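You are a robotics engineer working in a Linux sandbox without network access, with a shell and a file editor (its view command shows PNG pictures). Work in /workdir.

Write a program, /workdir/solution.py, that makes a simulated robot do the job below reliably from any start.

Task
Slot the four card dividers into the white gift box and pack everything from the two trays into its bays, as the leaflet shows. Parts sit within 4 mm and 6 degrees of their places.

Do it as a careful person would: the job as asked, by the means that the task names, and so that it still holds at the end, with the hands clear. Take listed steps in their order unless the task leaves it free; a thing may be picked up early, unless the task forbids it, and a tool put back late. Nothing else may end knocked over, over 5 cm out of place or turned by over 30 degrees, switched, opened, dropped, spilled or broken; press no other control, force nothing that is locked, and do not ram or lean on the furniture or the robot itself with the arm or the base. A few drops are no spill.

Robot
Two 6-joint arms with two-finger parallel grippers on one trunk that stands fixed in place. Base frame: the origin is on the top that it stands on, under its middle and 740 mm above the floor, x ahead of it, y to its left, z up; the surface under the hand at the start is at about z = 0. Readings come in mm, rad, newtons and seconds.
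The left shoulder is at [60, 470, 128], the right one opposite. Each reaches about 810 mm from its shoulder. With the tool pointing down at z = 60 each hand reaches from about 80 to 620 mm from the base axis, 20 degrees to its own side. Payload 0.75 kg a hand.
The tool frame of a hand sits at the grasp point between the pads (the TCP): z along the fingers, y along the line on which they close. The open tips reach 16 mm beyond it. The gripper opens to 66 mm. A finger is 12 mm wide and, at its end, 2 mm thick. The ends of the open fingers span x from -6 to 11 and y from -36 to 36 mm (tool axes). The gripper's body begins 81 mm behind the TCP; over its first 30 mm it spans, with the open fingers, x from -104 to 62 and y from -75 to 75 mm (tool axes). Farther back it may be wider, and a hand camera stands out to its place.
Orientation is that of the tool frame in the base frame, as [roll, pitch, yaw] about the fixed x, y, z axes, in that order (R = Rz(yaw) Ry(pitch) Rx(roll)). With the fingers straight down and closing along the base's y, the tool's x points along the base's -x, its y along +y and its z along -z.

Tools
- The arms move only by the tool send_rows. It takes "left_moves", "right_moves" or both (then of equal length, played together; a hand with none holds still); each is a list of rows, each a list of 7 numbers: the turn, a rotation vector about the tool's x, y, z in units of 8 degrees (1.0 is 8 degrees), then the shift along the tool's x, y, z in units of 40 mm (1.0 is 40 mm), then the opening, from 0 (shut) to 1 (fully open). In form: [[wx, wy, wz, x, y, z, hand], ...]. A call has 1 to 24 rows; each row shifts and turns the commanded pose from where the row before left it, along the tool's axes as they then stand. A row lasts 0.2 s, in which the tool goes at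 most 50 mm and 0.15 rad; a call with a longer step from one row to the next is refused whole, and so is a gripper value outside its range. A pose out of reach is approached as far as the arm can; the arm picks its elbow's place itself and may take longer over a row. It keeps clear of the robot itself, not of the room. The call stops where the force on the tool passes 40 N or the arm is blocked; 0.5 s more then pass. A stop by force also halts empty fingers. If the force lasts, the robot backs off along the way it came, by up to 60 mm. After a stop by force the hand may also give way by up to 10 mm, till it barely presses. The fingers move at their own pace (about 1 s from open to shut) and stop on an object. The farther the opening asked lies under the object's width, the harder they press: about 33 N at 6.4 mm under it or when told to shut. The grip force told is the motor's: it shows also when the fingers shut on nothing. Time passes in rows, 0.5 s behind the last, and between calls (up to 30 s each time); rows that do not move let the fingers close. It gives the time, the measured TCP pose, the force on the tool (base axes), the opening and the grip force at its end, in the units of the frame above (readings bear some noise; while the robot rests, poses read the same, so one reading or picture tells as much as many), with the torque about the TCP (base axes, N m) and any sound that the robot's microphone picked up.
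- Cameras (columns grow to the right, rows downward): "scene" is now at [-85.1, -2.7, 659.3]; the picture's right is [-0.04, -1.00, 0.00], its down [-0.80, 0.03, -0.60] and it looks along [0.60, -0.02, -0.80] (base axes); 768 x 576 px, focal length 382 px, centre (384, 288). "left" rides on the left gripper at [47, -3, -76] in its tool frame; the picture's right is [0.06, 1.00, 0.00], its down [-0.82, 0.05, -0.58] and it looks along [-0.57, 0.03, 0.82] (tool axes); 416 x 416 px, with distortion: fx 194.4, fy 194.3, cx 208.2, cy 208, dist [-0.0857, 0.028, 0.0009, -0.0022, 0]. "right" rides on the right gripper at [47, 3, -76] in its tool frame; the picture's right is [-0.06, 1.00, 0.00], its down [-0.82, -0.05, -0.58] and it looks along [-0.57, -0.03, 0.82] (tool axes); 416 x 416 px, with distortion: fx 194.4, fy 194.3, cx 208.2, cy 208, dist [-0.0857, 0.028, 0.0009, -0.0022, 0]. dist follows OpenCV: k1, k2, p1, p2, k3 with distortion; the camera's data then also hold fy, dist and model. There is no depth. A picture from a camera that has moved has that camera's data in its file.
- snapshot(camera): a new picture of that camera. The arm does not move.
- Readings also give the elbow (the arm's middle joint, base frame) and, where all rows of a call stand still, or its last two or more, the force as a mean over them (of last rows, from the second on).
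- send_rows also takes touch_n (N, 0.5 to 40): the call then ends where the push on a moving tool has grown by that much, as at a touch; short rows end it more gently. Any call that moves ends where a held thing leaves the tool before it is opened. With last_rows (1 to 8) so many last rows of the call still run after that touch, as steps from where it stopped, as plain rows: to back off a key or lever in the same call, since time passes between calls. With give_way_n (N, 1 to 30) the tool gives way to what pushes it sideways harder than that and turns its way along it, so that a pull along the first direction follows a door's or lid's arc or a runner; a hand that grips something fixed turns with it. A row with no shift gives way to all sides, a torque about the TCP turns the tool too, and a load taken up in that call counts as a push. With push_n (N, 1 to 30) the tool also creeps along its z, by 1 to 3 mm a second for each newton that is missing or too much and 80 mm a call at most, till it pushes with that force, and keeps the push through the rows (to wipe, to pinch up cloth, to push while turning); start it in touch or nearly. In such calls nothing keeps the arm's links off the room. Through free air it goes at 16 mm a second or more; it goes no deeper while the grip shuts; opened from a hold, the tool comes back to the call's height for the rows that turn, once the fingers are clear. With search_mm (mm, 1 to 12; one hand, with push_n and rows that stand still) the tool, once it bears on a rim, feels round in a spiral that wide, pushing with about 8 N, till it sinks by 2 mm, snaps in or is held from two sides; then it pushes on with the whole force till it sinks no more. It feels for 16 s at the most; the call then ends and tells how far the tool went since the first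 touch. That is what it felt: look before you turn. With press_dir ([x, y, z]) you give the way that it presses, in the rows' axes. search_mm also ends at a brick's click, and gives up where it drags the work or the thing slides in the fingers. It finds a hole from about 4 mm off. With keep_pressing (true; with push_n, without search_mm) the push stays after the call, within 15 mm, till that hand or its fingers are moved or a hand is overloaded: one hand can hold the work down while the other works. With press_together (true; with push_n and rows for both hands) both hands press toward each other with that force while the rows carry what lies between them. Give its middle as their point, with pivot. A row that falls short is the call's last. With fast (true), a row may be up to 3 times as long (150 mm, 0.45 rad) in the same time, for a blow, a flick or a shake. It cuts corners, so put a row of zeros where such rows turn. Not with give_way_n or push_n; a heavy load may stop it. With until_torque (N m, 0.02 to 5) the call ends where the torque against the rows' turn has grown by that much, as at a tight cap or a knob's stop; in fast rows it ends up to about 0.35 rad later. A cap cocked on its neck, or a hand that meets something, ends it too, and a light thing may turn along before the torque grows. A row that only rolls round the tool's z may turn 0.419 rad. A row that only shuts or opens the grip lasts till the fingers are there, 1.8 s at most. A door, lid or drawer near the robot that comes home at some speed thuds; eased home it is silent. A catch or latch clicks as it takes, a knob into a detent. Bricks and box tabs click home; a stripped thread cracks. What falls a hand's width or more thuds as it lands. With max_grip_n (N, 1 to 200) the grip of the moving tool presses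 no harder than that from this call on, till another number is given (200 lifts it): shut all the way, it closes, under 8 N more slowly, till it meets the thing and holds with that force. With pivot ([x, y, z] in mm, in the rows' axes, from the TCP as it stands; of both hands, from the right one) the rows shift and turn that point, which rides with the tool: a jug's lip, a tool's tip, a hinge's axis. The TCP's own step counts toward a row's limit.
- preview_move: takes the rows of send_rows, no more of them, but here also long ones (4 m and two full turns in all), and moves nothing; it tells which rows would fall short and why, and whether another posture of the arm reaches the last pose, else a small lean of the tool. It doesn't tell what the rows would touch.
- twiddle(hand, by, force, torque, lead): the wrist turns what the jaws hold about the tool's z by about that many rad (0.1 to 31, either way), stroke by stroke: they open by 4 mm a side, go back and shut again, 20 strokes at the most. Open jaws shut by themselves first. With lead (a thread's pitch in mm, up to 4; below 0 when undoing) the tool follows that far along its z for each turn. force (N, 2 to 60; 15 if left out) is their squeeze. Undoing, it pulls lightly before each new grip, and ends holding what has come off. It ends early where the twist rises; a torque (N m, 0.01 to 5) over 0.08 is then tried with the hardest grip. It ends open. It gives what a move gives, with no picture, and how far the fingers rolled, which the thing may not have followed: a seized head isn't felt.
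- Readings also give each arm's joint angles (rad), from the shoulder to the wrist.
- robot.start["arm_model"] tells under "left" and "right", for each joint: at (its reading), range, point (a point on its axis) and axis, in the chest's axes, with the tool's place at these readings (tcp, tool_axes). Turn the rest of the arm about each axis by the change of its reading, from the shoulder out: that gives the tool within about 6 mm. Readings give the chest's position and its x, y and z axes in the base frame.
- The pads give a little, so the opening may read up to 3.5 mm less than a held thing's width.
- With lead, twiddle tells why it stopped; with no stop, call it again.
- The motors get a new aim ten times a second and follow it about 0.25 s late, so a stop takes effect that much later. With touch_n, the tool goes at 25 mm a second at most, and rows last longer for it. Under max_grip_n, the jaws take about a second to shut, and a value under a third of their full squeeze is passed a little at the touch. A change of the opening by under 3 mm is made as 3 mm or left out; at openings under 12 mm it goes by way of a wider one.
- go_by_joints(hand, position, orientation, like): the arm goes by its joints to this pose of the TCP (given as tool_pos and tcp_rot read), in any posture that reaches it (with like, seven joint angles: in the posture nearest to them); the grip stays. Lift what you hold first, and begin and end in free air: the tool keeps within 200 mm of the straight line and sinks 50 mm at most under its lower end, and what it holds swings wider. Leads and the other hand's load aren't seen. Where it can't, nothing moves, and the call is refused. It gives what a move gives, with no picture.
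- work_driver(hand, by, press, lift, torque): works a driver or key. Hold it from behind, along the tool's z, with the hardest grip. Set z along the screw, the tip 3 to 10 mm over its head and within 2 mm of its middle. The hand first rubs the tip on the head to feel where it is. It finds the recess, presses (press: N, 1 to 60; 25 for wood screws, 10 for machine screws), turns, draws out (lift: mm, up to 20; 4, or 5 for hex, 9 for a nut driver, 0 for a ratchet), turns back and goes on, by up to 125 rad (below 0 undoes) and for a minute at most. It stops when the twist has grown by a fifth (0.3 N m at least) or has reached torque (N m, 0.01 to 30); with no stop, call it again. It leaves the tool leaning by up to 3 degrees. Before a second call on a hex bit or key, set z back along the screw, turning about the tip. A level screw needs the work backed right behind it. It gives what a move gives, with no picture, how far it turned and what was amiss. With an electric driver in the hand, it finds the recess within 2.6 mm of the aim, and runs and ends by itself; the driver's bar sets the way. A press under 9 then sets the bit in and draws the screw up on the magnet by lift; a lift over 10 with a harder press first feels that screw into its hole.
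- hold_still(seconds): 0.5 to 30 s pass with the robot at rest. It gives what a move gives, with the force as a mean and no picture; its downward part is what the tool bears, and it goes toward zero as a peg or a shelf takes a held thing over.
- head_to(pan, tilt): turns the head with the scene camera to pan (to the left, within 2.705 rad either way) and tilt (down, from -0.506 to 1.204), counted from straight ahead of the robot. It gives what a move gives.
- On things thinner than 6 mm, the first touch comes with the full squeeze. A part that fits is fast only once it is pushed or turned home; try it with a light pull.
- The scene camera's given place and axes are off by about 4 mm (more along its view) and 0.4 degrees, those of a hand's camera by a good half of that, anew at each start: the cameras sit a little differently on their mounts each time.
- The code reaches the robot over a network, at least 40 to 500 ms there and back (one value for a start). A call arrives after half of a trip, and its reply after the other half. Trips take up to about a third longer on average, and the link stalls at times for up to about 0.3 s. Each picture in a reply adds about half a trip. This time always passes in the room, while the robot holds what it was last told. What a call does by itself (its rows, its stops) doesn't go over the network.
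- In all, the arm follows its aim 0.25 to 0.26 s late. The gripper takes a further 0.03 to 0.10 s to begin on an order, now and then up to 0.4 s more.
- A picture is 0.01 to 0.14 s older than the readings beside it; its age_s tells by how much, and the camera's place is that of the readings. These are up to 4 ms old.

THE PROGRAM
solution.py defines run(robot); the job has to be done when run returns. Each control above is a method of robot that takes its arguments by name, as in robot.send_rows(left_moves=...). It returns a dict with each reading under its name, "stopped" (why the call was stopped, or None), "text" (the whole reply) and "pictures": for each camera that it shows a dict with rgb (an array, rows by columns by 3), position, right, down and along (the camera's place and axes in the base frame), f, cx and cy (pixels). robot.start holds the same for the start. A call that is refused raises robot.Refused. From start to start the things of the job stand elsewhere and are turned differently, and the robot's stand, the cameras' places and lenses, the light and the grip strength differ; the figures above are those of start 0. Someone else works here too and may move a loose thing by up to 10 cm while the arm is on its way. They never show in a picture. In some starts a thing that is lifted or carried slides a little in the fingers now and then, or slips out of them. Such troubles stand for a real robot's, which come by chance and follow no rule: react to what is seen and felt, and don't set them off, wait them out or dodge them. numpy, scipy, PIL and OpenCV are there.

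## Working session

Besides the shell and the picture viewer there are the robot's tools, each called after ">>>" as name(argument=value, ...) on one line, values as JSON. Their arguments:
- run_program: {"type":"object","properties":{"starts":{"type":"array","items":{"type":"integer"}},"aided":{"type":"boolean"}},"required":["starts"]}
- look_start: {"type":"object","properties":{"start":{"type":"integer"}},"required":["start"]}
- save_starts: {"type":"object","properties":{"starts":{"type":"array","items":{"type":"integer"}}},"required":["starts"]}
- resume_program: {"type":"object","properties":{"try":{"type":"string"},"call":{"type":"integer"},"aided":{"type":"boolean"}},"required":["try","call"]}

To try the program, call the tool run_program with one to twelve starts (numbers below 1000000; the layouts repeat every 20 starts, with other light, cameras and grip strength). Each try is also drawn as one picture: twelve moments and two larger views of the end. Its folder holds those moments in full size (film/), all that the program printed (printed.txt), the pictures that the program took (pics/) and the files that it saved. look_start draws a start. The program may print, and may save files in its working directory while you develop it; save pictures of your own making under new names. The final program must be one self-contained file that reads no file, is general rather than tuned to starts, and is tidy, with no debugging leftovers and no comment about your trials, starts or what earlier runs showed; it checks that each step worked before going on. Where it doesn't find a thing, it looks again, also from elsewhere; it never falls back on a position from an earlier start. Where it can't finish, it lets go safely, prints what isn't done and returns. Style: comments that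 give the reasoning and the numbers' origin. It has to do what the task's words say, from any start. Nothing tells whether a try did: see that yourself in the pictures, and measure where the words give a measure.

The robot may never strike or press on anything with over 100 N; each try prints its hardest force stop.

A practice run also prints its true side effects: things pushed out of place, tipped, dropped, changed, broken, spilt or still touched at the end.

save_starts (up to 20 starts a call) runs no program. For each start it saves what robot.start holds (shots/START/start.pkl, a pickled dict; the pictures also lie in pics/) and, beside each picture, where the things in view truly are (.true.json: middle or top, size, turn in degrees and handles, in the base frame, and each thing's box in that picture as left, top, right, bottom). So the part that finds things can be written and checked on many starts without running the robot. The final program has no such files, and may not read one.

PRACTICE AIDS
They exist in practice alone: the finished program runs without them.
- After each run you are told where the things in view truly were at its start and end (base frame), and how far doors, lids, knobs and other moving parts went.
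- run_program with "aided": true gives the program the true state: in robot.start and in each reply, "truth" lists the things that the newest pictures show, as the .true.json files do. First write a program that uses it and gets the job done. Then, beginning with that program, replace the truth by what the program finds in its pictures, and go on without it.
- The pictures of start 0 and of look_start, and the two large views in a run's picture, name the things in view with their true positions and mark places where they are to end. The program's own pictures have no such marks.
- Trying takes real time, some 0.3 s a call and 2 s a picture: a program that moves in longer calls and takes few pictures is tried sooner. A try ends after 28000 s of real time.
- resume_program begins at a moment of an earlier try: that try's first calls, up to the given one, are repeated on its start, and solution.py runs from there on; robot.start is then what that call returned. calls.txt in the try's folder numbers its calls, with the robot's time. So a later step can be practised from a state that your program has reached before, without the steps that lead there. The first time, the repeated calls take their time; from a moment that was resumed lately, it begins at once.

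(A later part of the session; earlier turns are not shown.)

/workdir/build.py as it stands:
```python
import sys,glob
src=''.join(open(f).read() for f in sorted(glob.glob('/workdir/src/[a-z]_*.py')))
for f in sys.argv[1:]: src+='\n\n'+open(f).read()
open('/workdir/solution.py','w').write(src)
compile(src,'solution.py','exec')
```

```bash
cd /workdir && cat src/d_arm.py src/e_find.py src/g_rig.py
```

```text
# ----------------------------------------------------------------------------
# The arms
# ----------------------------------------------------------------------------
OPEN = 66.0
TIP = 16.0                           # the fingertips lie this far beyond the TCP
DOWN = np.diag([-1.0, 1.0, -1.0, 1.0])  # the tool pointing down, closing along y
JOINTS = [0, 1, 3, 4, 5, 6]          # the third of the seven readings is no joint on this arm


def finger_shape(side, swell=0.0):
    """One finger, measured from its pad. It is a wedge: 10 mm wide and sharp at the tip."""
    def level(z, x0, x1, y0, y1):
        return [(x, side * y, z) for x in (x0 - swell, x1 + swell) for y in (y0 - swell / 2, y1 + swell)]
    tip, waist = level(TIP + swell, -1.3, 8.9, 0.5, 0.8), level(-25, -16, 16.8, 4.1, 19.9)
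    return Shape([Solid(tip + waist),
                  Solid(waist + level(-38, -22, 27, 5, 25) + level(-57, -28, 27, 6, 26) + level(-78, -18, 18, 6, 26),
                        spacing=6)])


def finger_bulk(side):
    """The room that a finger needs, measured by pushing it against an edge at several depths."""
    levels = ((TIP, -6, 10, 1.8), (-34, -20, 21, 19.5), (-57, -28, 27, 26), (-78, -18, 18, 26))
    return Shape([Solid([(x, side * y, z) for z, x0, x1, thick in levels for x in (x0, x1) for y in (0, thick)])])


FINGERS = {side: finger_shape(side) for side in (-1, 1)}
FINGER_BULKS = {side: finger_bulk(side) for side in (-1, 1)}
FINGER_BLINDS = {side: finger_shape(side, 1.2) for side in (-1, 1)}  # what they hide, with a margin
# The gripper's body, the wrist, and the housing that stands out on the side away from the camera.
PALM = Shape([block((-36, 36), (-77, 77), (-114, -76), spacing=8), block((-34, 34), (-34, 34), (-230, -114), spacing=8),
              block((-106, -30), (-30, 30), (-165, -81), spacing=8)])
LENS = Shape([block((30, 63), (-18, 18), (-92, -68), spacing=8)])
LINK = Shape([block((-45, 45), (-45, 45), (-30, 336), spacing=40)])  # the upper arm and the forearm, 306 and 300 mm


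def hand_bodies(T, opening, fingers=FINGER_BULKS):
    return [(fingers[s], T @ pose(y=s * opening / 2)) for s in (-1, 1)] + [(PALM, T), (LENS, T)]


def link_between(a, b):
    T = np.eye(4)
    T[:3, 2], T[:3, 3] = unit(b - a), a
    T[:3, 0] = unit(np.cross(T[:3, 2], (0.01, 0.01, 1)))
    T[:3, 1] = np.cross(T[:3, 2], T[:3, 0])
    return LINK, T


def glide(A, B, share):
    """A tool pose between two. Turning by yaw keeps the wrist off the end of its range."""
    a, b = (Rotation.from_matrix((T @ DOWN)[:3, :3]).as_euler('xyz', degrees=True) for T in (A, B))
    roll, pitch, yaw = a + share * (b - a)
    return pose(*(A[:3, 3] + share * (B[:3, 3] - A[:3, 3])), yaw, pitch, roll) @ DOWN


class Arm:
    """An arm's geometry, where it truly is, and how it trails its command.

    `error` is what the pictures have taught: the offsets of the six joint readings, then a step
    each for the arm's foot, for the camera's mount, and for what is left over near this posture.
    """

    def __init__(self, side, start, at):
        self.side, self.sign, self.at = side, 1 if side == 'left' else -1, at
        model, chest = start['arm_model'][side], np.array(start['chest position'], float)
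        self.zero = np.array(model['at'])[JOINTS]
        self.limits = np.array(model['range'])[JOINTS]
        self.points = np.array(model['point'])[JOINTS] + chest
        self.axes = unit(np.array(model['axis'])[JOINTS])
        self.tool = pose(*(model['tcp'] + chest))
        self.tool[:3, :3] = Rotation.from_matrix(np.array(model['tool_axes']).T).as_matrix()
        self.foot = pose(*self.points[0, :2])
        self.error = np.zeros(24)
        self.read(start)
        self.mount = inv(self.reading) @ View(start['pictures'][side]).T
        self.aim, self.opening = None, OPEN  # what was last commanded: joint angles (None: unknown) and mm
        # Friction: a joint trails its command by `sag`, plus or minus `stick` by the way it last went
        # (`heading`, -1 to 1). In rad, measured with small steps. The shoulder carries the arm's weight.
        self.sag = np.array([0, -22, -4.5, 0, -1.5, 0]) / 1000
        self.stick = np.array([2.5, 20, 7.5, 2.5, 3, 3]) / 1000
        self.heading = np.zeros(6)

    def read(self, reply):
        self.reading = pose(*reply[self.side + '_tool_pos'], *np.array(reply[self.side + '_tcp_rot'])[::-1] / DEG)
        # The pose is read more finely than the joints, so they are worked back from it.
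        self.q = self.solve(self.reading, np.array(reply[self.side + '_joint angles'])[JOINTS])
        self.width, self.squeeze = reply[self.side + '_gripper_width'], reply[self.side + '_gripper_force']
        self.pose = self.true(self.q)

    def chain(self, q):
        """The tool's pose, and a point on each joint's axis and its direction."""
        T, points, axes = np.eye(4), [], []
        for point, axis, angle in zip(self.points, self.axes, q - self.zero):
            points.append(apply(T, point))
            axes.append(T[:3, :3] @ axis)
            link = twist(np.r_[0, 0, 0, axis * angle])
            link[:3, 3] = point - link[:3, :3] @ point
            T = T @ link
        return T @ self.tool, np.array(points), np.array(axes)

    def jacobian(self, q):
        """The tool's pose and its step, in its own axes, for a turn of each joint."""
        T, points, axes = self.chain(q)
        return T, np.c_[np.cross(axes, T[:3, 3] - points) @ T[:3, :3], axes @ T[:3, :3]].T

    def solve(self, target, q):
        """The joint angles for a pose by the arm's model, from a guess; None if there are none."""
        for _ in range(25):
            T, J = self.jacobian(q)
            change = np.linalg.solve(J, step_of(inv(T) @ target))
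            q = q + change * min(1, 0.4 / (np.abs(change).max() + 1e-12))
            if np.abs(change).max() < 2e-5:
                return q
        return None

    def stand(self):
        return self.foot @ twist(self.error[6:12]) @ inv(self.foot)

    def true(self, q):
        return self.stand() @ self.chain(q + self.error[:6])[0] @ twist(self.error[18:])

    def camera(self):
        return self.pose @ self.mount @ twist(self.error[12:18])

    def nominal(self, T):
        return inv(self.stand()) @ T @ inv(twist(self.error[18:]))

    def stretch(self, T):
        """How far the wrist is from the shoulder for a true pose. The arm is straight at 606 mm."""
        wrist = apply(self.nominal(T) @ inv(self.tool), self.points[4])
        return np.linalg.norm(wrist - self.points[1])

    def joints_for(self, T, guess=None, margin=0.05):
        """The joint readings at which the tool is truly at a pose; None if it can't get there."""
        if self.stretch(T) > 596:
            return None
        q = self.solve(self.nominal(T), (self.q if guess is None else guess) + self.error[:6])
        if q is None:
            return None
        q = q - self.error[:6]
        return q if ((q > self.limits[:, 0] + margin) & (q < self.limits[:, 1] - margin)).all() else None

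    def bodies(self, fingers=FINGER_BULKS):
        points = apply(self.stand(), self.chain(self.q + self.error[:6])[1])
        return (hand_bodies(self.pose, self.width, fingers)
                + [link_between(points[1], points[2]), link_between(points[2], points[4])])

    def aims_along(self, waypoints, pace):
        """Joint commands, one a row, that lead through true poses in spite of the friction."""
        aims, q, here = [], self.q, self.pose
        for there in waypoints:
            distance, angle = apart(here, there)
            count = int(np.ceil(max(distance / pace, angle / (pace / 5.5), 1e-6)))
            # Longer stretches start and end gently.
            shares = np.arange(1, count + 1) / count if count < 3 else np.r_[np.arange(count) + 0.5, count] / count
            for share in shares:
                goal = self.joints_for(glide(here, there, share), q)
                if goal is None:
                    raise Trouble('the %s arm cannot reach %s' % (self.side, there[:3, 3].round()))
                # A joint that has only a little way to go gets only a part of its friction made up for.
                turn = np.clip((goal - q) / (0.002, 0.002, 0.003, 0.004, 0.004, 0.004), -1, 1)
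                self.heading += np.abs(turn) * (np.sign(turn) - self.heading)
                aims.append(goal + self.sag + self.stick * self.heading)
                q = goal
            here = there
        return aims

    def rows_for(self, aims):
        """Each command as a step from the one before, split where it is too long for one row."""
        rows = []
        for aim in aims:
            A, B = self.chain(self.aim)[0], self.chain(aim)[0]
            distance, angle = apart(A, B)
            count = int(np.ceil(max(distance / 49, angle / 8.4, 1e-6)))
            poses = [between(A, B, k / count) for k in range(count + 1)]
            rows += [step_of(inv(a) @ b) for a, b in zip(poses, poses[1:])]
            self.aim = aim
        return [[*(step[3:] / (8 * DEG)), *(step[:3] / 40)] for step in rows]

    def learn_lag(self):
        """After a free move, take in a part of the lag that was not foreseen; much of it is chance."""
        news = np.clip(self.aim - self.q - self.sag - self.stick * self.heading, -0.012, 0.012)
        share = np.array([0, 0.5, 0, 0, 0, 0]) * np.abs(self.heading)
        self.sag += 0.4 * (1 - share) * news
        self.stick += 0.4 * share * news * np.sign(self.heading)


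# ----------------------------------------------------------------------------
# Finding a thing in a picture
# ----------------------------------------------------------------------------
def likeness(seen, colour):
    """How well colours match (0 to 1), from their logs. Shade and blur may darken and dull one."""
    bright = (seen - colour).mean(-1)
    seen, colour = seen - seen.mean(-1, keepdims=True), colour - colour.mean(-1, keepdims=True)
    vivid = np.clip((seen * colour).sum(-1) / ((colour ** 2).sum(-1) + 1e-6), 0.55, 1.25)
    hue = ((seen - vivid[..., None] * colour) ** 2).sum(-1)
    return np.exp(-0.5 * (hue / 0.2 ** 2 + (bright / np.where(bright > 0, 0.4, 0.55)) ** 2))


def agreement(view, outline, fit, number):
    """The share of a body's outline that is there, less if it has the wrong colour."""
    own = outline.owners == number
    colour = likeness(outline.seen(view)[own], outline.colours[own]).mean()
    return fit[outline.body == number].mean() * min(1.0, colour / 0.65)


def search(view, shape, T, half, turns, cell, count):
    """The likeliest poses of a shape, shifted from T by up to `half` and turned by any of `turns`.

    A pose scores where the shape's colour lies just inside its outline and not just outside.
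    Seen on level planes, a shift of the shape is a shift of the picture, which makes that quick.
    """
    n, pad = int(half / cell), int((1.3 * shape.radius + 12) / cell)
    grid = np.arange(-n - pad, n + pad + 1) * cell
    middle = apply(T, shape.middle)
    plane = np.stack(np.meshgrid(grid + middle[0], grid + middle[1], [0.0], indexing='ij'), -1)[:, :, 0]
    logs, maps, best, best_turn = {}, {}, np.zeros((2 * n + 1,) * 2, np.float32), np.zeros((2 * n + 1,) * 2)
    for turn in turns:
        body = [(shape, about(middle, pose(yaw=turn)) @ T)]
        spacing = shape.radius * view.f[0] / np.linalg.norm(view.T[:3, 3] - middle) / 9
        outline = Outline(view, body, [0], spacing)
        points = outline.points(body)
        points[:, 2] = np.round(points[:, 2] / (3 * cell)) * 3 * cell
        uv = view.project(points)
        to_plane = np.linalg.inv(np.stack([view.project(points + axis) - uv for axis in np.eye(3)[:2]], 2))
        sides = [points[:, :2] - middle[:2] + np.einsum('nij,nj->ni', to_plane, outline.uv - uv + k * outline.normal)
                 for k in (-1.4, 1.4)]
        sides = np.clip(np.round(np.array(sides) / cell).astype(int) + pad, 0, 2 * pad)
        total, full = np.zeros_like(best), 1e-6
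        for side, i in zip(*np.nonzero(outline.owners == 0)):
            colour, height = outline.colours[side, i], points[i, 2]
            key = (height, *np.round(colour / 0.3))
            if height not in logs:
                logs[height] = np.log(sample(view.smooth, view.project(plane + (0, 0, height)))) - view.tint
            if key not in maps:
                maps[key] = likeness(logs[height], colour).astype(np.float32)
            (a, b), (c, d) = sides[side, i], sides[1 - side, i]
            total += maps[key][a:a + 2 * n + 1, b:b + 2 * n + 1] - maps[key][c:c + 2 * n + 1, d:d + 2 * n + 1]
            full += 1 if outline.owners[1 - side, i] else 1 - likeness(outline.colours[1 - side, i], colour)
        best_turn[total / full > best] = turn
        best = np.maximum(best, total / full)
    peaks = np.argwhere((best == cv2.dilate(best, np.ones((5, 5)))) & (best > 0))
    peaks = peaks[np.argsort(-best[peaks[:, 0], peaks[:, 1]])[:count]]
    return [(best[i, j], pose((i - n) * cell, (j - n) * cell) @ about(middle, pose(yaw=best_turn[i, j])) @ T)
            for i, j in peaks]


def hunt(views, outlines, bodies, frame, doubt):
    """The step of a frame that best lays outlines, moving with it, on the edges in their pictures.

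    Many steps within the doubt are tried; each round closes in on the best ones with less blur.
    """
    random, mean, cloud = np.random.default_rng(0), np.zeros(6), 1.5 * doubt
    for blur, count in ((4.0, 4000), (3.0, 1000), (2.0, 600), (1.3, 600)):
        steps = random.multivariate_normal(mean, cloud, count)
        turns, scores = Rotation.from_rotvec(-steps[:, 3:]).as_matrix(), []
        for view, outline in zip(views, outlines):
            log = np.log(cv2.GaussianBlur(view.smooth, (0, 0), blur / 2))
            points = apply(inv(frame), outline.points(bodies)) @ turns + steps[:, None, :3]
            uv = view.pixel(apply(inv(view.T) @ frame, points))
            change = sample(log, uv + blur * outline.normal) - sample(log, uv - blur * outline.normal)
            score = np.clip((change * outline.change).sum(2) / np.maximum(outline.contrast, 0.3), -0.6, 0.6)
            scores.append(score * view.sees(uv))
        score = np.hstack(scores).mean(1) - 0.001 * (steps @ np.linalg.inv(doubt) * steps).sum(1)
        best = steps[np.argsort(-score)[:12]]
        mean, cloud = best[:4].mean(0), 1.5 * np.cov(best.T) + 0.03 * cloud
    return mean


def sights(views, bodies, spacing):
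    """The views that show enough of the first body, and its outlines in them."""
    outlines = [Outline(view, bodies, [0], spacing) for view in views]
    enough = [len(outline.uv) >= 8 for outline in outlines]
    return list(itertools.compress(views, enough)), list(itertools.compress(outlines, enough))


def snap(views, shape, T, others, doubt, reaches=(4.0, 2.5)):
    """Pull one shape onto the pictures' edges. Gives its pose, the share of its visible outline
    that is there (and in the right colour), and the number of points on that outline."""
    first, information = T, np.linalg.inv(doubt)
    for reach in reaches:
        bodies = [(shape, T)] + others
        views, outlines = sights(views, bodies, 2.0)
        if not views:
            return T, 0.0, 0
        design = np.vstack([outline.motion(view, bodies)[0] for view, outline in zip(views, outlines)])
        places, worth = np.hstack([outline.find_edges(view, reach) for view, outline in zip(views, outlines)])
        step, _, fit = settle(design, places, worth, information, step_of(inv(T) @ first),
                              np.maximum(0.7, reach * np.array([0.5, 0.35, 0.25])))
        T = T @ twist(step)
    total, ends = 0.0, np.cumsum([len(outline.uv) for outline in outlines])
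    for view, outline, part in zip(views, outlines, np.split(fit, ends)):
        outline.motion(view, [(shape, T)] + others)
        total += agreement(view, outline, part, 0) * len(part)
    return T, total / len(fit), len(fit)


# ----------------------------------------------------------------------------
# Moving and looking
# ----------------------------------------------------------------------------
FINGERTIPS = np.array([(x, y, TIP) for x in (-6, 9) for y in (-15, 15)], float)
CLEAR = 118.0  # the height at which things travel: 30 mm over the bottles, the tallest things here


def within_reach(arm, T):
    """A pose, drawn in toward the shoulder as far as needed."""
    inward = unit(np.r_[arm.points[1, :2] - T[:2, 3], 0])
    while arm.stretch(T) > 588 and np.linalg.norm(arm.points[1, :2] - T[:2, 3]) > 100:
        T = shifted(T, 3 * inward)
    return T


class Rig:
    def __init__(self, robot):
        self.robot, self.world = robot, World(robot.start)
        self.arms = self.world.arms

    def other(self, arm):
        return self.arms[arm is self.arms[0]]

    def held(self, arm):
        return next((thing for thing in self.world.things if thing.holder is arm), None)

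    def call(self, control, **arguments):
        try:
            reply = getattr(self.robot, control)(**arguments)
        except self.robot.Refused as refusal:
            raise Trouble('%s was refused: %s' % (control, refusal))
        for arm in self.arms:
            before = arm.pose
            arm.read(reply)
            self.world.moved(arm, before)
        return reply

    def anchor(self, arm):
        """Rows go on from the last command, which a stop leaves unknown. This gives a known one."""
        aim = arm.solve(raised(arm.reading, 5), arm.q) + arm.sag
        T = arm.chain(aim)[0]
        self.call('go_by_joints', hand=arm.side, position=T[:3, 3].tolist(),
                  orientation=Rotation.from_matrix(T[:3, :3]).as_euler('xyz').tolist(),
                  like=np.insert(arm.q, 2, 0).tolist())
        arm.aim, arm.heading = aim, np.zeros(6)

    def send(self, arm, waypoints, pace=40.0, **options):
        """Through true poses, at a pace in mm a row. Two still rows at the end let the joints come to rest."""
        if arm.aim is None:
            self.anchor(arm)
        aims = arm.aims_along(waypoints, pace)
        rows = [[*map(float, row), arm.opening / OPEN] for row in arm.rows_for(aims) + [[0] * 6] * 2]
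        last, arm.aim = arm.aim, None
        for first in range(0, len(rows), 24):
            reply = self.call('send_rows', **{arm.side + '_moves': rows[first:first + 24]}, **options)
            if reply['stopped']:
                raise Trouble('the %s arm was stopped: %s' % (arm.side, reply['stopped']))
        arm.aim = last

    def move(self, arm, waypoints, pace=40.0):
        self.send(arm, waypoints, pace)
        arm.learn_lag()

    def creep(self, arm, T, step=6.0):
        """Go down to a pose in short steps, correcting on the way. Tells how far above it the hand stays.

        Corrections that ride on a steady descent hold the line to about 0.4 mm. The hand is soft, so
        it meets things with a few newtons only; two steps in a row that fall well short show that.
        """
        poor = 0
        for _ in range(int(abs(arm.pose[2, 3] - T[2, 3]) / step) + 5):
            left = arm.pose[2, 3] - T[2, 3]
            height = left * (1 - 1 / np.ceil(left / step - 0.2)) if left > step else 0.0
            self.move(arm, [raised(T, height)], pace=step / 2.5)
            short = arm.pose[2, 3] - T[2, 3] - height
            poor = poor + 1 if short > (left - height) * 0.6 else 0
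            if poor == 2 or (height == 0 and short < 1.0):
                break
        return arm.pose[2, 3] - T[2, 3]

    def fingers(self, arm, opening, force=None):
        arm.opening = min(opening, OPEN)
        self.send(arm, [], **({} if force is None else {'max_grip_n': force}))

    def extremes(self, arm):
        """The fingertips and the corners of what they hold, in the tool's axes."""
        thing = self.held(arm)
        return FINGERTIPS if thing is None else np.r_[FINGERTIPS, apply(thing.local, thing.shape.corners)]

    def above(self, arm, T, height):
        """A pose, raised if need be till the hand and its load are all above a height."""
        return within_reach(arm, raised(T, max(0.0, height - apply(T, self.extremes(arm))[:, 2].min())))

    def travel(self, arm, T):
        """Up, across at a clear height, and down to a pose."""
        self.move(arm, [self.above(arm, X, CLEAR) for X in (arm.pose, T)] + [T])

    def park(self, arm):
        """Beside its tray, where the hand hides nothing from the scene camera."""
        T = pose(300, arm.sign * 500, 230) @ DOWN
        if apart(arm.pose, T)[0] > 30:
            self.travel(arm, T)

    def picture(self, arm):
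        name = 'scene' if arm is None else arm.side
        return self.robot.snapshot(camera=name)['pictures'][name]

    def look(self, arm):
        return self.world.look(self.picture(arm), arm)

    def follow(self, arms, thing, doubt):
        """Look from some hands. Pick up a thing's trail if it has shifted within a doubt, or what is under it has."""
        world, pictures = self.world, [self.picture(arm) for arm in arms]

        def look():
            return [world.look(picture, arm) for picture, arm in zip(pictures, arms)]

        views, ground = look(), world.ground(thing.middle)
        if ground and world.support(ground, 100) < 0.45:
            if world.chase(views, ground, resting(ground.shape, ground.pose, 12, 3)):
                views = look()
            if world.support(ground, 100) < 0.28:
                raise Trouble('the %s is not where it was' % ground.kind)
        if world.chase(views, thing, doubt):
            look()
```

```bash
cd /workdir && cat src/f_world.py src/h_survey.py
```

```text
# ----------------------------------------------------------------------------
# What is believed about the arms, the cameras and the things: one Kalman filter
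# ----------------------------------------------------------------------------
class Place:
    """A pose, `local`, on a holder: an arm, a thing, or None for the room."""

    def __init__(self, holder, local):
        self.holder, self.local = holder, local

    @property
    def pose(self):
        return self.local if self.holder is None else self.holder.pose @ self.local


class Thing(Place):
    def __init__(self, kind, at):
        super().__init__(None, np.eye(4))
        self.kind, self.shape, self.at = kind, SHAPES[kind], at
        self.match, self.points = 1.0, 0  # how the last picture agreed, and on how many points
        self.lost, self.grip = False, None

    @property
    def body(self):
        return self.shape, self.pose

    @property
    def middle(self):
        return apply(self.pose, self.shape.middle)

    def rides_on(self, other):
        return self is other or (isinstance(self.holder, Thing) and self.holder.rides_on(other))


def resting(shape, T, shift, turn, rise=0.1, tilt=0.1):
    """The doubt about a shape that can shift and turn on a level surface, but hardly rise or tilt."""
    return seen_from(T, pose(*apply(T, shape.middle)), spread((shift, shift, rise), (tilt, tilt, turn)))


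def in_fingers(thing, slide, swivel):
    """The doubt about a held thing, which can only slide and swivel in the plane of the pads."""
    return seen_from(thing.local, np.eye(4), spread((slide, slide / 20, slide), (swivel / 20, swivel, swivel / 20)))


SLACK = spread(0.6, 0.2)  # what joint offsets leave unexplained of a hand's pose
HEAD = 48                 # the scene camera's place in the state, after the arms'
FURNITURE = ('box', 'tray')
LARGE = 160.0             # only their shapes have a greater radius


class World:
    def __init__(self, start):
        self.arms = [Arm('left', start, 0), Arm('right', start, 24)]
        self.head = View(start['pictures']['scene']).T
        self.things, self.tints = [], {}
        # The wrist joints carry most of the 2 to 6 degrees by which a hand is misread.
        arm = block_diag(np.diag((np.array([1.2, 1.2, 1.2, 4, 2.5, 3.5]) * DEG) ** 2),
                         spread(4, 0.8), spread(2.5, 0.25), SLACK)
        self.doubt = block_diag(arm, arm, spread((4, 4, 7), 0.45))
        for arm in self.arms:
            # All the same, the fingertips lie within some millimetres of their reading.
            self.learn(self.sway(arm)[:3], np.zeros(3), 7.0 ** 2 * np.eye(3))

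    def add(self, kind, T):
        thing = Thing(kind, len(self.doubt))
        self.doubt = block_diag(self.doubt, np.zeros((6, 6)))
        self.stand(thing, T, resting(thing.shape, T, 5, 3, 0.2, 0.15))
        self.things.append(thing)

    def of_kind(self, *kinds):
        return [thing for thing in self.things if thing.kind in kinds]

    @property
    def box(self):
        return self.of_kind('box')[0]

    def known(self, *without):
        """The things whose places are known, but for some and for what rides on those."""
        without = [*without, *(thing for thing in self.things if thing.lost)]
        return [thing for thing in self.things if not any(thing.rides_on(other) for other in without)]

    def bodies(self, *without):
        return [thing.body for thing in self.known(*without)]

    def loaded(self, thing):
        """The shape of a thing together with what rides on it."""
        parts = [other for other in self.things if other is thing or (other.rides_on(thing) and not other.lost)]
        return joined([(part.shape, inv(thing.pose) @ part.pose) for part in parts]) if parts[1:] else thing.shape

    def support(self, thing, least=25):
        """How the last picture agreed with a thing and its load; 1 if it showed too few points of them."""
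        parts = [other for other in self.known() if other.rides_on(thing)]
        points = sum(part.points for part in parts)
        return sum(part.match * part.points for part in parts) / points if points > least else 1.0

    def ground(self, point):
        """The tray or the box that lies under a point, if any."""
        for thing in self.known():
            if thing.kind in FURNITURE and (np.abs(apply(inv(thing.pose), point)) < thing.shape.high)[:2].all():
                return thing
        return None

    def level(self, shape, T):
        """The height of the surface under a shape: a tray's floor, the box's, or the table."""
        return 0.0 if self.ground(apply(T, shape.middle)) is None else FLOOR

    def is_free(self, shape, T, *without):
        """Two things can't stand in one place, but rough poses may overlap a little. Bottles stand in the insert."""
        for thing in self.known(*without) if shape.radius < LARGE else ():
            if thing.kind in FURNITURE or (thing.kind == 'insert' and shape.is_round):
                continue
            offset = np.abs(apply(inv(thing.pose) @ T, shape.middle) - thing.shape.middle)
            if (offset < (thing.shape.high - thing.shape.low) / 2 + 3).all() or gap([(shape, T)], [thing.body], 0) < -4:
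                return False
        return True

    def block(self, at):
        return np.eye(6, len(self.doubt), at)

    def sway(self, part):
        """The step of an arm's tool or of a thing, in its own axes, for a step of the state."""
        if part is None:
            return np.zeros((6, len(self.doubt)))
        if isinstance(part, Thing):
            return self.block(part.at) + adjoint(inv(part.local)) @ self.sway(part.holder)
        return (part.jacobian(part.q + part.error[:6])[1] @ self.block(part.at)
                + adjoint(inv(part.pose) @ part.foot) @ self.block(part.at + 6) + self.block(part.at + 18))

    def camera(self, arm):
        """The pose and the sway of an arm's camera, or of the scene camera for None."""
        if arm is None:
            return self.head, self.block(HEAD)
        return arm.camera(), adjoint(inv(arm.mount)) @ self.sway(arm) + self.block(arm.at + 12)

    def shift(self, step):
        for arm in self.arms:
            arm.error += step[arm.at:arm.at + 24]
            arm.pose = arm.true(arm.q)
        self.head = self.head @ twist(step[HEAD:HEAD + 6])
        for thing in self.things:
            thing.local = thing.local @ twist(step[thing.at:thing.at + 6])

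    def learn(self, design, news, noise):
        gain = np.linalg.solve(design @ self.doubt @ design.T + noise, design @ self.doubt).T
        self.shift(gain @ news)
        self.doubt -= gain @ design @ self.doubt
        self.doubt = (self.doubt + self.doubt.T) / 2

    def loosen(self, at, doubt, keep=1.0):
        """Add doubt to six numbers of the state, and keep only a share of what was known of them."""
        self.doubt[at:at + 6] *= keep
        self.doubt[:, at:at + 6] *= keep
        self.doubt[at:at + 6, at:at + 6] += doubt

    def moved(self, arm, before):
        """An arm's slack belongs to a posture; it fades over about 150 mm or 40 degrees."""
        distance, angle = apart(before, arm.pose)
        keep = np.exp(-distance / 150 - angle / 40)
        self.loosen(arm.at + 18, (1 - keep ** 2) * SLACK, keep)
        arm.error[18:] *= keep
        arm.pose = arm.true(arm.q)

    def hand_over(self, thing, holder):
        """From now on the thing rides with another holder."""
        change, sway, T = np.eye(len(self.doubt)), self.sway(thing), thing.pose
        thing.holder, thing.local = holder, T if holder is None else inv(holder.pose) @ T
        change[thing.at:thing.at + 6] = sway - adjoint(inv(thing.local)) @ self.sway(holder)
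        self.doubt = change @ self.doubt @ change.T

    def put(self, thing, holder, local, doubt):
        """Believe a thing to be somewhere new, whatever was believed before."""
        thing.holder, thing.local, thing.lost = holder, local, False
        self.loosen(thing.at, doubt, 0.0)

    def stand(self, thing, T, doubt):
        """Believe a thing to rest at a pose, and to ride with what lies under it."""
        holder = None if thing.kind in FURNITURE else self.ground(apply(T, thing.shape.middle))
        self.put(thing, holder, T if holder is None else inv(holder.pose) @ T, doubt)

    def view(self, picture, arm):
        view = View(picture)
        view.T, view.tint = self.camera(arm)[0], self.tints.get(arm, np.zeros(3))
        return view

    def blinds(self):
        return [body for arm in self.arms for body in arm.bodies(FINGER_BLINDS)]

    def rough_step(self, view, arm, things):
        """Where a camera's pose is much in doubt, the step of the state that brings it near."""
        bodies = [thing.body for thing in things] + self.blinds()
        sway = self.camera(arm)[1]
        doubt = sway @ self.doubt @ sway.T + spread(3, 0.2)
        step = hunt([view], [Outline(view, bodies, range(len(things)), 9.0)], bodies, view.T, doubt)
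        return self.doubt @ sway.T @ np.linalg.solve(doubt, -step)

    def fit(self, view, arm, things, rough):
        """Fit the state to the edges of some things, and note how each of them agrees.

        Gives the step that was made and the doubt that is left.
        """
        information, total = np.linalg.inv(self.doubt), np.zeros(len(self.doubt))
        if rough:
            total = self.rough_step(view, arm, things)
            self.shift(total)
        view.fit = 0.0
        for thing in things:
            thing.match, thing.points = 0.0, 0
        for limit in (9, 6, 4, 3) if rough else (12, 6, 3):
            view.T, camera_sway = self.camera(arm)
            bodies = [thing.body for thing in things] + self.blinds()
            outline = Outline(view, bodies, range(len(things)))
            if len(outline.uv) < 10:
                return total, self.doubt
            of_body, of_camera = outline.motion(view, bodies)
            design = of_camera @ camera_sway
            for number, thing in enumerate(things):
                design[outline.body == number] += of_body[outline.body == number] @ self.sway(thing)
            reach = np.clip(1.5 + 2.5 * np.sqrt((design @ self.doubt * design).sum(1)), 2, limit)
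            widths = [np.maximum(0.7, reach * share) for share in (0.5, 0.4, 0.3, 0.22)]
            step, normal, fit = settle(design, *outline.find_edges(view, reach), information, -total, widths)
            self.shift(step)
            total = total + step
        view.T, view.fit = self.camera(arm)[0], fit.mean()
        outline.motion(view, [thing.body for thing in things] + self.blinds())
        light = outline.colours.min(2) > np.log(60)
        if light.any() and view.fit > 0.45:
            view.tint = view.tint + 0.7 * np.median((outline.seen(view) - outline.colours)[light], axis=0)
        for number in np.unique(outline.body):
            things[number].match = agreement(view, outline, fit, number)
            things[number].points = (outline.body == number).sum()
        doubt = np.linalg.inv(normal)
        return total, (doubt + doubt.T) / 2

    def look(self, picture, arm, rough=False):
        """Learn from one picture. A thing that plainly isn't there is left out, lest it mislead."""
        things = self.known()
        for thing in things:
            # No shape is exact, so many pictures must not add up to certainty.
            self.loosen(thing.at, spread((0.1, 0.1, 0.02), (0.02, 0.02, 0.05)))
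        self.loosen(HEAD if arm is None else arm.at + 18, spread(0.1, 0.03))
        view = self.view(picture, arm)
        step, doubt = self.fit(view, arm, things, rough)
        there = self.known(*(thing for thing in things if self.support(thing) < (0.3 if thing.kind in FURNITURE else 0.2)))
        if 0 < len(there) < len(things) and not rough:
            self.shift(-step)
            view = self.view(picture, arm)
            doubt = self.fit(view, arm, there, rough)[1]
        self.doubt, self.tints[arm] = doubt, view.tint
        return view

    def chase(self, views, thing, doubt):
        """Seek a thing within a wide doubt. Only if another pose agrees far better is that believed."""
        shape, others = self.loaded(thing), self.bodies(thing) + self.blinds()
        bodies = [(shape, thing.pose)] + others
        before = snap(views, shape, thing.pose, others, spread(0.3, 0.2), [2.5])[1]
        views, outlines = sights(views, bodies, 9.0 if thing.kind in FURNITURE else 4.0)
        if before > 0.6 or not views:
            return False
        T = thing.pose @ twist(hunt(views, outlines, bodies, thing.pose, doubt))
        T, match, points = snap(views, shape, T, others, doubt / 9)
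        sunk = thing.kind not in FURNITURE and lowest(shape, T) < self.level(shape, T) - 2.5
        if match < max(0.4, before + 0.18) or points < 25 or sunk or not self.is_free(thing.shape, T, thing):
            return False
        thing.local = thing.local @ inv(thing.pose) @ T
        self.loosen(thing.at, doubt / 25)
        return True

    def align_fingers(self, picture, arm):
        """The open fingers' tips show how the camera sits on the hand."""
        at, view = arm.at + 12, View(picture)
        information, step = np.linalg.inv(spread(2.5, 0.25)), np.zeros(6)
        fingers = hand_bodies(pose(z=1000), OPEN, FINGERS)[:2]
        for reach in (12, 6, 3):
            view.T = pose(z=1000) @ arm.mount @ twist(step)
            outline = Outline(view, fingers, [0, 1], 1.5)
            outline.keep((outline.local[:, 2] > -20) & (outline.owners < 0).any(0))
            more, normal, fit = settle(outline.motion(view, fingers)[1], *outline.find_edges(view, reach),
                                       information, -step, np.maximum(0.7, reach * np.array([0.5, 0.35, 0.25])))
            step += more
        if fit.mean() > 0.5:
            self.learn(self.block(at)[:3], (step - arm.error[12:18])[:3], np.linalg.inv(normal)[:3, :3] + 0.1 * np.eye(3))


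# ----------------------------------------------------------------------------
# Taking stock, and finding again what has moved
# ----------------------------------------------------------------------------
# How many there are of each small thing, and how it is turned on its tray.
KIT = {'tube': (2, 0), 'charger': (2, 0), 'insert': (1, 0), 'dental kit': (1, 0), 'comb': (1, 0),
       'cotton buds': (1, 0), 'cable': (1, 90), 'tea': (1, 90), 'towel': (2, 0), 'battery': (2, 0), 'bottle': (2, 0)}
# The dividers stand in a rack, 32 mm apart. One looks like the next, so they are sought together.
RACK = [('long divider', pose())] + [('short divider', pose(-32.3 * k, yaw=-90)) for k in (1, 2, 3)]
RACK_SHAPE = joined([(SHAPES[kind], T) for kind, T in RACK])
# Tall things may topple: the axes of theirs that can then point up.
TOPPLED = {'battery': [(0, 1, 0), (0, -1, 0), (1, 0, 0), (-1, 0, 0)], 'bottle': [(0, 1, 0)],
           'short divider': [(0, 1, 0), (0, -1, 0)], 'long divider': [(1, 0, 0), (-1, 0, 0)]}


def laid(world, shape, T, up):
    """The pose nearest to T in which a shape rests with a given axis of its own pointing up."""
    axis = T[:3, :3] @ up
    turn = unit(np.cross(axis, (0, 0, 1))) * np.arccos(np.clip(axis[2], -1, 1))
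    T = about(apply(T, shape.middle), twist(np.r_[0, 0, 0, turn])) @ T
    return raised(T, world.level(shape, T) - (T[2, 3] if up[2] else lowest(shape, T)))


def sightings(world, view, shape, T, half, turn, count):
    """Scored poses of a shape within `half` mm and `turn` degrees of T, the best first."""
    step = 360.0 if shape.is_round and tilt_of(T) < 45 else min(12.0, 200 / shape.radius)
    turns = np.arange(-int(turn / step), int(turn / step) + 1) * step
    others, found = world.bodies() + world.blinds(), []
    peaks = [(score, raised(X, world.level(shape, X) - world.level(shape, T)))
             for score, X in search(view, shape, T, half, turns, 4 if shape.radius > LARGE else 2, 6 * count)]
    for score, X in itertools.islice((peak for peak in peaks if world.is_free(shape, peak[1])), count):
        X, match, points = snap([view], shape, X, others, resting(shape, X, 4, 3))
        if match > 0.4 and points > 20 and world.is_free(shape, X):
            found.append((match + 0.5 * score, X))
    return sorted(found, key=lambda item: -item[0])


def missing(world):
    wanted = dict({kind: count for kind, (count, _) in KIT.items()}, **{'long divider': 1, 'box': 1, 'tray': 2})
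    return [kind for kind, count in wanted.items() if len(world.of_kind(kind)) < count]


def find_furniture(world, view):
    """The box in the middle and a tray on either side of it."""
    for kind, y in (('box', -40), ('tray', 290), ('tray', -350)):
        if not any(abs(thing.pose[1, 3] - y) < 160 for thing in world.of_kind(kind)):
            for _, T in sightings(world, view, SHAPES[kind], pose(330, y), 160, 25, 3)[:1]:
                world.add(kind, laid(world, SHAPES[kind], T, (0, 0, 1)))


def find_kit(world, view, trays, turn):
    """Look for all that is missing on and around trays. The surest sighting takes its place first."""
    found = []
    for tray, kind in itertools.product(trays, missing(world)):
        floor = pose(*tray.pose[:2, 3], FLOOR, yaw_of(tray.pose))
        if kind == 'long divider':
            found += [(score + 0.2, kind, T) for score, T in sightings(world, view, RACK_SHAPE, floor, 140, turn, 4)]
        elif kind in KIT:
            count, yaw = KIT[kind]
            found += [(score, kind, T) for score, T in
                      sightings(world, view, SHAPES[kind], floor @ pose(yaw=yaw), 140, turn, count + 3)]
    for score, kind, T in sorted(found, key=lambda item: -item[0]):
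        parts = RACK if kind == 'long divider' else [(kind, pose())]
        if score > 0.7 and kind in missing(world) and all(world.is_free(SHAPES[k], T @ X) for k, X in parts):
            for k, X in parts:
                world.add(k, T @ X)


def viewpoint(arm, target, yaw, pitch, distance, roll=0.0):
    """A tool pose from which the hand's camera has a target in the open part of its picture."""
    T = pose(0, 0, 0, yaw, pitch, roll) @ DOWN
    camera = T @ arm.mount
    ray = camera[:3, :3] @ unit(np.array([0, -0.3, 1]))
    return within_reach(arm, shifted(T, target - distance * ray - camera[:3, 3]))


def close_views(rig, point):
    """Views of a point from the nearer free hand, from one side after another."""
    for arm in sorted(rig.arms, key=lambda arm: (rig.held(arm) is not None, -arm.sign * point[1]))[:1]:
        for yaw, pitch in ((0, -10), (-70, -10), (-30, -30)):
            rig.travel(arm, viewpoint(arm, point, arm.sign * yaw, pitch, 260))
            yield rig.look(arm)


def calibrate(rig, arm):
    """Pictures of the known things from different postures teach the arm's errors."""
    world = rig.world
    box = world.box.pose[:3, 3]
    tray = max((thing.pose[:3, 3] for thing in world.of_kind('tray')), key=lambda place: arm.sign * place[1])
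    agreed = 0
    for share, yaw, pitch, roll, distance in ((0.3, -20, 0, 0, 330), (0, 20, -15, 0, 270), (0, -80, 0, 0, 270),
                                              (1, -80, -25, 0, 290), (1, -35, -10, -15, 270), (1, 0, -15, 0, 260)):
        rig.travel(arm, viewpoint(arm, tray + share * (box - tray), arm.sign * yaw, pitch, distance, arm.sign * roll))
        picture = rig.picture(arm)
        if agreed < 3:
            world.align_fingers(picture, arm)
        agreed += world.look(picture, arm, rough=agreed < 2).fit > 0.6
    if agreed < 4:
        raise Trouble("the %s hand's pictures do not agree with the scene" % arm.side)


def take_stock(rig):
    """Find everything, first with the scene camera and then, for what is missing, from the hands."""
    world = rig.world
    for arm in rig.arms:
        rig.park(arm)
    for turn in (12, 45):
        if missing(world):
            picture = rig.picture(None)
            find_furniture(world, world.view(picture, None))
            find_kit(world, world.look(picture, None), world.of_kind('tray'), turn)
            world.look(picture, None)
    if set(FURNITURE) & set(missing(world)):
        raise Trouble('the box and both trays were not found')
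    for arm in rig.arms:
        calibrate(rig, arm)
        rig.park(arm)
    for tray in world.of_kind('tray'):
        for view in close_views(rig, tray.pose[:3, 3]) if missing(world) else ():
            find_kit(world, view, [tray], 45)
    review(rig)


def seek(world, view, thing, half=120):
    """Look for a thing around where it last was, standing or toppled. Tells whether it was found."""
    shape, was_lost, thing.lost, found = world.loaded(thing), thing.lost, True, []
    for up in [(0, 0, 1)] + TOPPLED.get(thing.kind, []):
        T = laid(world, shape, thing.pose, up)
        turn = 30 if thing.kind in FURNITURE else 180 if shape.is_round else 90
        # Only a dropped thing topples, by a quarter turn, and that needs better evidence.
        toppling = (thing.pose[:3, :3] @ up)[2]
        if toppling > 0.7 or (was_lost and toppling > -0.7):
            found += [(score - 0.1 * (toppling < 0.7), X) for score, X in sightings(world, view, shape, T, half, turn, 6)]
    found = [item for item in found if item[0] > 0.7]
    thing.lost = was_lost
    if found:
        T = max(found, key=lambda item: item[0])[1]
        flat = (0.1, 0.1) if thing.kind in FURNITURE else (1, 2)
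        world.stand(thing, T, resting(shape, T, 3, 2, *flat))
    return bool(found)


def review(rig):
    """Check what is believed against the scene camera, and seek what has moved or is lost."""
    world = rig.world
    for arm in rig.arms:
        rig.park(arm)
    picture = rig.picture(None)
    view = world.look(picture, None)
    for thing in world.things:
        # What is in the box is mostly hidden from here, so a poor match says little about it.
        plain = thing is world.box or not (thing.rides_on(world.box) or thing.holder in rig.arms)
        if thing.lost or (plain and world.support(thing) < (0.55 if thing.kind in FURNITURE else 0.35)):
            if seek(world, view, thing) or (thing.lost and seek(world, view, thing, 260)):
                view = world.look(picture, None)
    for thing in world.things:
        if thing.lost and not any(seek(world, view, thing) for view in close_views(rig, thing.middle * (1, 1, 0))):
            raise Trouble('the %s cannot be found' % thing.kind)
```

```bash
cd /workdir && cat src/i_plan.py; cat ed.py; python3 build.py shim.py
```

```text
# ----------------------------------------------------------------------------
# Choosing a hand and a grip
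# ----------------------------------------------------------------------------
class Grip:
    """One way to hold a thing: the tool's pose on it, its width there, the squeeze in N, and a cost."""

    def __init__(self, tool, width, force, cost):
        self.tool, self.width, self.force, self.cost = tool, width, force, cost


def grips(spots, width, force, yaws=(0, 180), cost=0):
    """Grips from above with the fingertips at any of some spots, the best first. Leaning adds reach."""
    return [Grip(pose(*spot, yaw, pitch) @ DOWN @ pose(z=-TIP), width, force, cost + rank + abs(pitch) / 12)
            for (rank, spot), yaw, pitch in itertools.product(enumerate(spots), yaws, (0, -8, -16, -24, 8, 16))]


# The tips go only as deep as a safe hold needs, because the bays leave them little room. Cartons
# and soft things get a light squeeze; the thin dividers feel the full one at the first touch anyway.
CARTON_GRIPS = grips([(0, 0, 9), (-12, 0, 9), (0, 0, 11), (-30, 0, 9), (30, 0, 9)], 27, 8)
GRIPS = {
    'short divider': grips([(0, 0, 20), (-12, 0, 20)], 3, 200),
    'long divider': grips([(0, 0, 20), (0, 14, 20), (0, 56, 20)], 3, 200, (90, -90)),
    'tube': grips([(-24, 0, 7.5), (-24, 0, 9.5)], 23.5, 10),
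    'charger': grips([(0, 0, 16), (-12, 0, 16), (12, 0, 16)], 33, 15),
    'insert': grips([(0, 0, 16)], 3, 15),  # by the web between its holes: it is too wide for the hand
    'dental kit': CARTON_GRIPS, 'comb': CARTON_GRIPS, 'cotton buds': CARTON_GRIPS,
    'cable': grips([(0, 0, 6), (0, 0, 9)], 38, 10),
    'tea': grips([(0, 0, 21)], 38, 8) + grips([(0, 0, 21)], 54, 8, (90, -90), 6),
    'towel': grips([(0, 0, 8), (-12, 0, 8), (0, 0, 10), (-26, 0, 8), (26, 0, 8)], 41, 8),
    'battery': grips([(0, 0, 50), (-15, 0, 50), (15, 0, 50)], 28, 30),
    'bottle': grips([(0, 0, 68)], 20, 25, range(0, 360, 30)),
}
LET_GO = 4.0  # the fingers open this much wider than a thing to let go of it
SNUG = ('short divider', 'long divider', 'insert', 'bottle')  # these have about 1 mm of play in their places


def room(world, thing, T, opening):
    """The gap between a hand at a pose and all but the thing that it handles."""
    hand = hand_bodies(T, opening)
    return gap(hand, world.bodies(thing), min(6.0, *(lowest(*body) for body in hand)))


def reaches(arm, T, rise, spare=1.0):
    """Whether a hand gets to a pose and to one above it, its wrist unwound. Plans keep some reach spare."""
    return abs(yaw_of(T @ DOWN)) < 120 - 5 * spare and all(
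        arm.stretch(X) < 591 - 7 * spare and arm.joints_for(X, margin=0.1 + 0.1 * spare) is not None
        for X in (raised(T, rise), T))


def release_height(world, thing, T, opening, most):
    """How far above a pose the hand has to stay for its fingers to be clear; None if over `most`."""
    def clear(height):
        return room(world, thing, raised(T, height), opening) > 1.0

    low, high = 0.0, most
    if not clear(high):
        return None
    if clear(low):
        return low
    while high - low > 1:
        middle = (low + high) / 2
        low, high = (low, middle) if clear(middle) else (middle, high)
    return high


def tippings(thing):
    """A thing's poses when tipped up about an edge of its underside, the slightest first, with a cost."""
    shape, options = thing.shape, []
    # Half of the angle at which the thing would topple, and no more than the slope of a finger's back.
    most = np.minimum((25, 20), np.arctan2(shape.high[:2], shape.middle[2]) / DEG / 2) * (thing.kind not in SNUG)
    for roll, pitch in itertools.product(range(-20, 21, 4), range(-25, 26, 5)):
        if abs(pitch) <= most[0] and abs(roll) <= most[1] and min(abs(roll), abs(pitch)) <= 5:
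            X = about((np.sign(pitch) * shape.high[0], -np.sign(roll) * shape.high[1]), pose(pitch=pitch, roll=roll))
            options.append(((apply(X, shape.middle)[2] - shape.middle[2]) / 2 + (abs(roll) + abs(pitch)) / 8, X))
    return sorted(options, key=lambda item: item[0])


def landing(world, arm, thing, grip, T, limit, spare=1.0):
    """The pose, relative to its place T, in which a thing is best let go, and a cost.

    The fingers are wedges, too thick for the gaps beside most things. Leaning away from a wall
    makes room for them, and a thing that already rests on one edge sinks flat without wandering.
    The cost is the free fall that remains, in mm, and a little for the tipping.
    """
    def clearance(X, most):
        return min(gap([(thing.shape, raised(X, more))], others, most) for more in (3, 12, 24, 36))

    others, best = world.bodies(thing), (limit, None)
    least = clearance(T, 2.2) - 0.2  # tipping must not bring a thing closer to the walls on its way in
    for cost, X in tippings(thing):
        # A thing that falls while tipped lands on a corner, so there the fall counts for more.
        tool, weight = T @ X @ grip.tool, 1 + cost / 15
        if cost > best[0] - 1:
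            break
        height = release_height(world, thing, tool, grip.width + LET_GO, (best[0] - cost) / weight)
        if height is not None and reaches(arm, raised(tool, height), RIM + 8 - height, spare) and (
                tilt_of(X) < 1 or clearance(raised(T @ X, height), 2.2) > least):
            best = cost + weight * height, inv(T) @ raised(T @ X, height)
    return best


def best_grip(world, thing, start, goal, limit):
    """The cheapest way to take a thing from one pose to another: (cost, arm, grip); the limit and None if none."""
    best = limit, None, None
    for grip, arm in itertools.product(sorted(GRIPS[thing.kind], key=lambda grip: grip.cost), world.arms):
        ends = start @ grip.tool, goal @ grip.tool
        total = grip.cost + abs(yaw_of(ends[1] @ DOWN)) / 200 + sum(max(0, arm.stretch(T) - 540) for T in ends) / 40
        if (total < best[0] - 0.3 and reaches(arm, ends[0], 50) and reaches(arm, ends[1], RIM + 8)
                and room(world, thing, ends[0], grip.width + 6) > 1):
            fall, release = landing(world, arm, thing, grip, goal, min(55, 4 * (best[0] - total)))
            if release is not None:
                best = total + fall / 4, arm, grip
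    return best


def stopovers(world, thing):
    """Where one hand can leave a thing for the other: a divider in a free slot, the rest on the table."""
    if thing.kind.endswith('divider'):
        places = [Place(world.box, pose(0, y, FLOOR)) for y in SLOTS_Y if thing.kind == 'short divider']
    else:
        places = [Place(None, pose(x, y, 0, yaw)) for x in (125, 95) for y in (0, 90, -90) for yaw in (0, 90)]
    return [place for place in places if apart(place.pose, thing.pose)[0] > 15
            and gap([(thing.shape, raised(place.pose, 1))], world.bodies(thing), 30) > (0.3 if place.holder else 20)]


def route(world, thing, goal):
    """The next leg of a thing's way to a place: the arm, the grip, and where it is put down."""
    (cost, arm, grip), stop = best_grip(world, thing, thing.pose, goal.pose, 30), goal
    # A stopover is worth its while if it saves about 14 mm of free fall.
    for place in stopovers(world, thing) if cost > 7 else ():
        first = best_grip(world, thing, thing.pose, place.pose, cost - 3.5)
        second = first[1] and best_grip(world, thing, place.pose, goal.pose, cost - 3.5 - first[0])
        if second and second[1]:
            cost, arm, grip, stop = 3 + first[0] + second[0], first[1], first[2], place
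    if arm is None:
        raise Trouble('no hand can take the %s to its place' % thing.kind)
    return arm, grip, stop
def sub(f,a,b):
    import glob
    f=glob.glob('/workdir/src/%s_*.py'%f)[0] if len(f)==1 else f
    s=open(f).read(); assert s.count(a)==1,(f,a,s.count(a)); open(f,'w').write(s.replace(a,b))
def cut(f,a,b,new):
    import glob
    f=glob.glob('/workdir/src/%s_*.py'%f)[0] if len(f)==1 else f
    s=open(f).read();i=s.index(a);j=s.index(b,i) if b else len(s);open(f,'w').write(s[:i]+new+s[j:])
```

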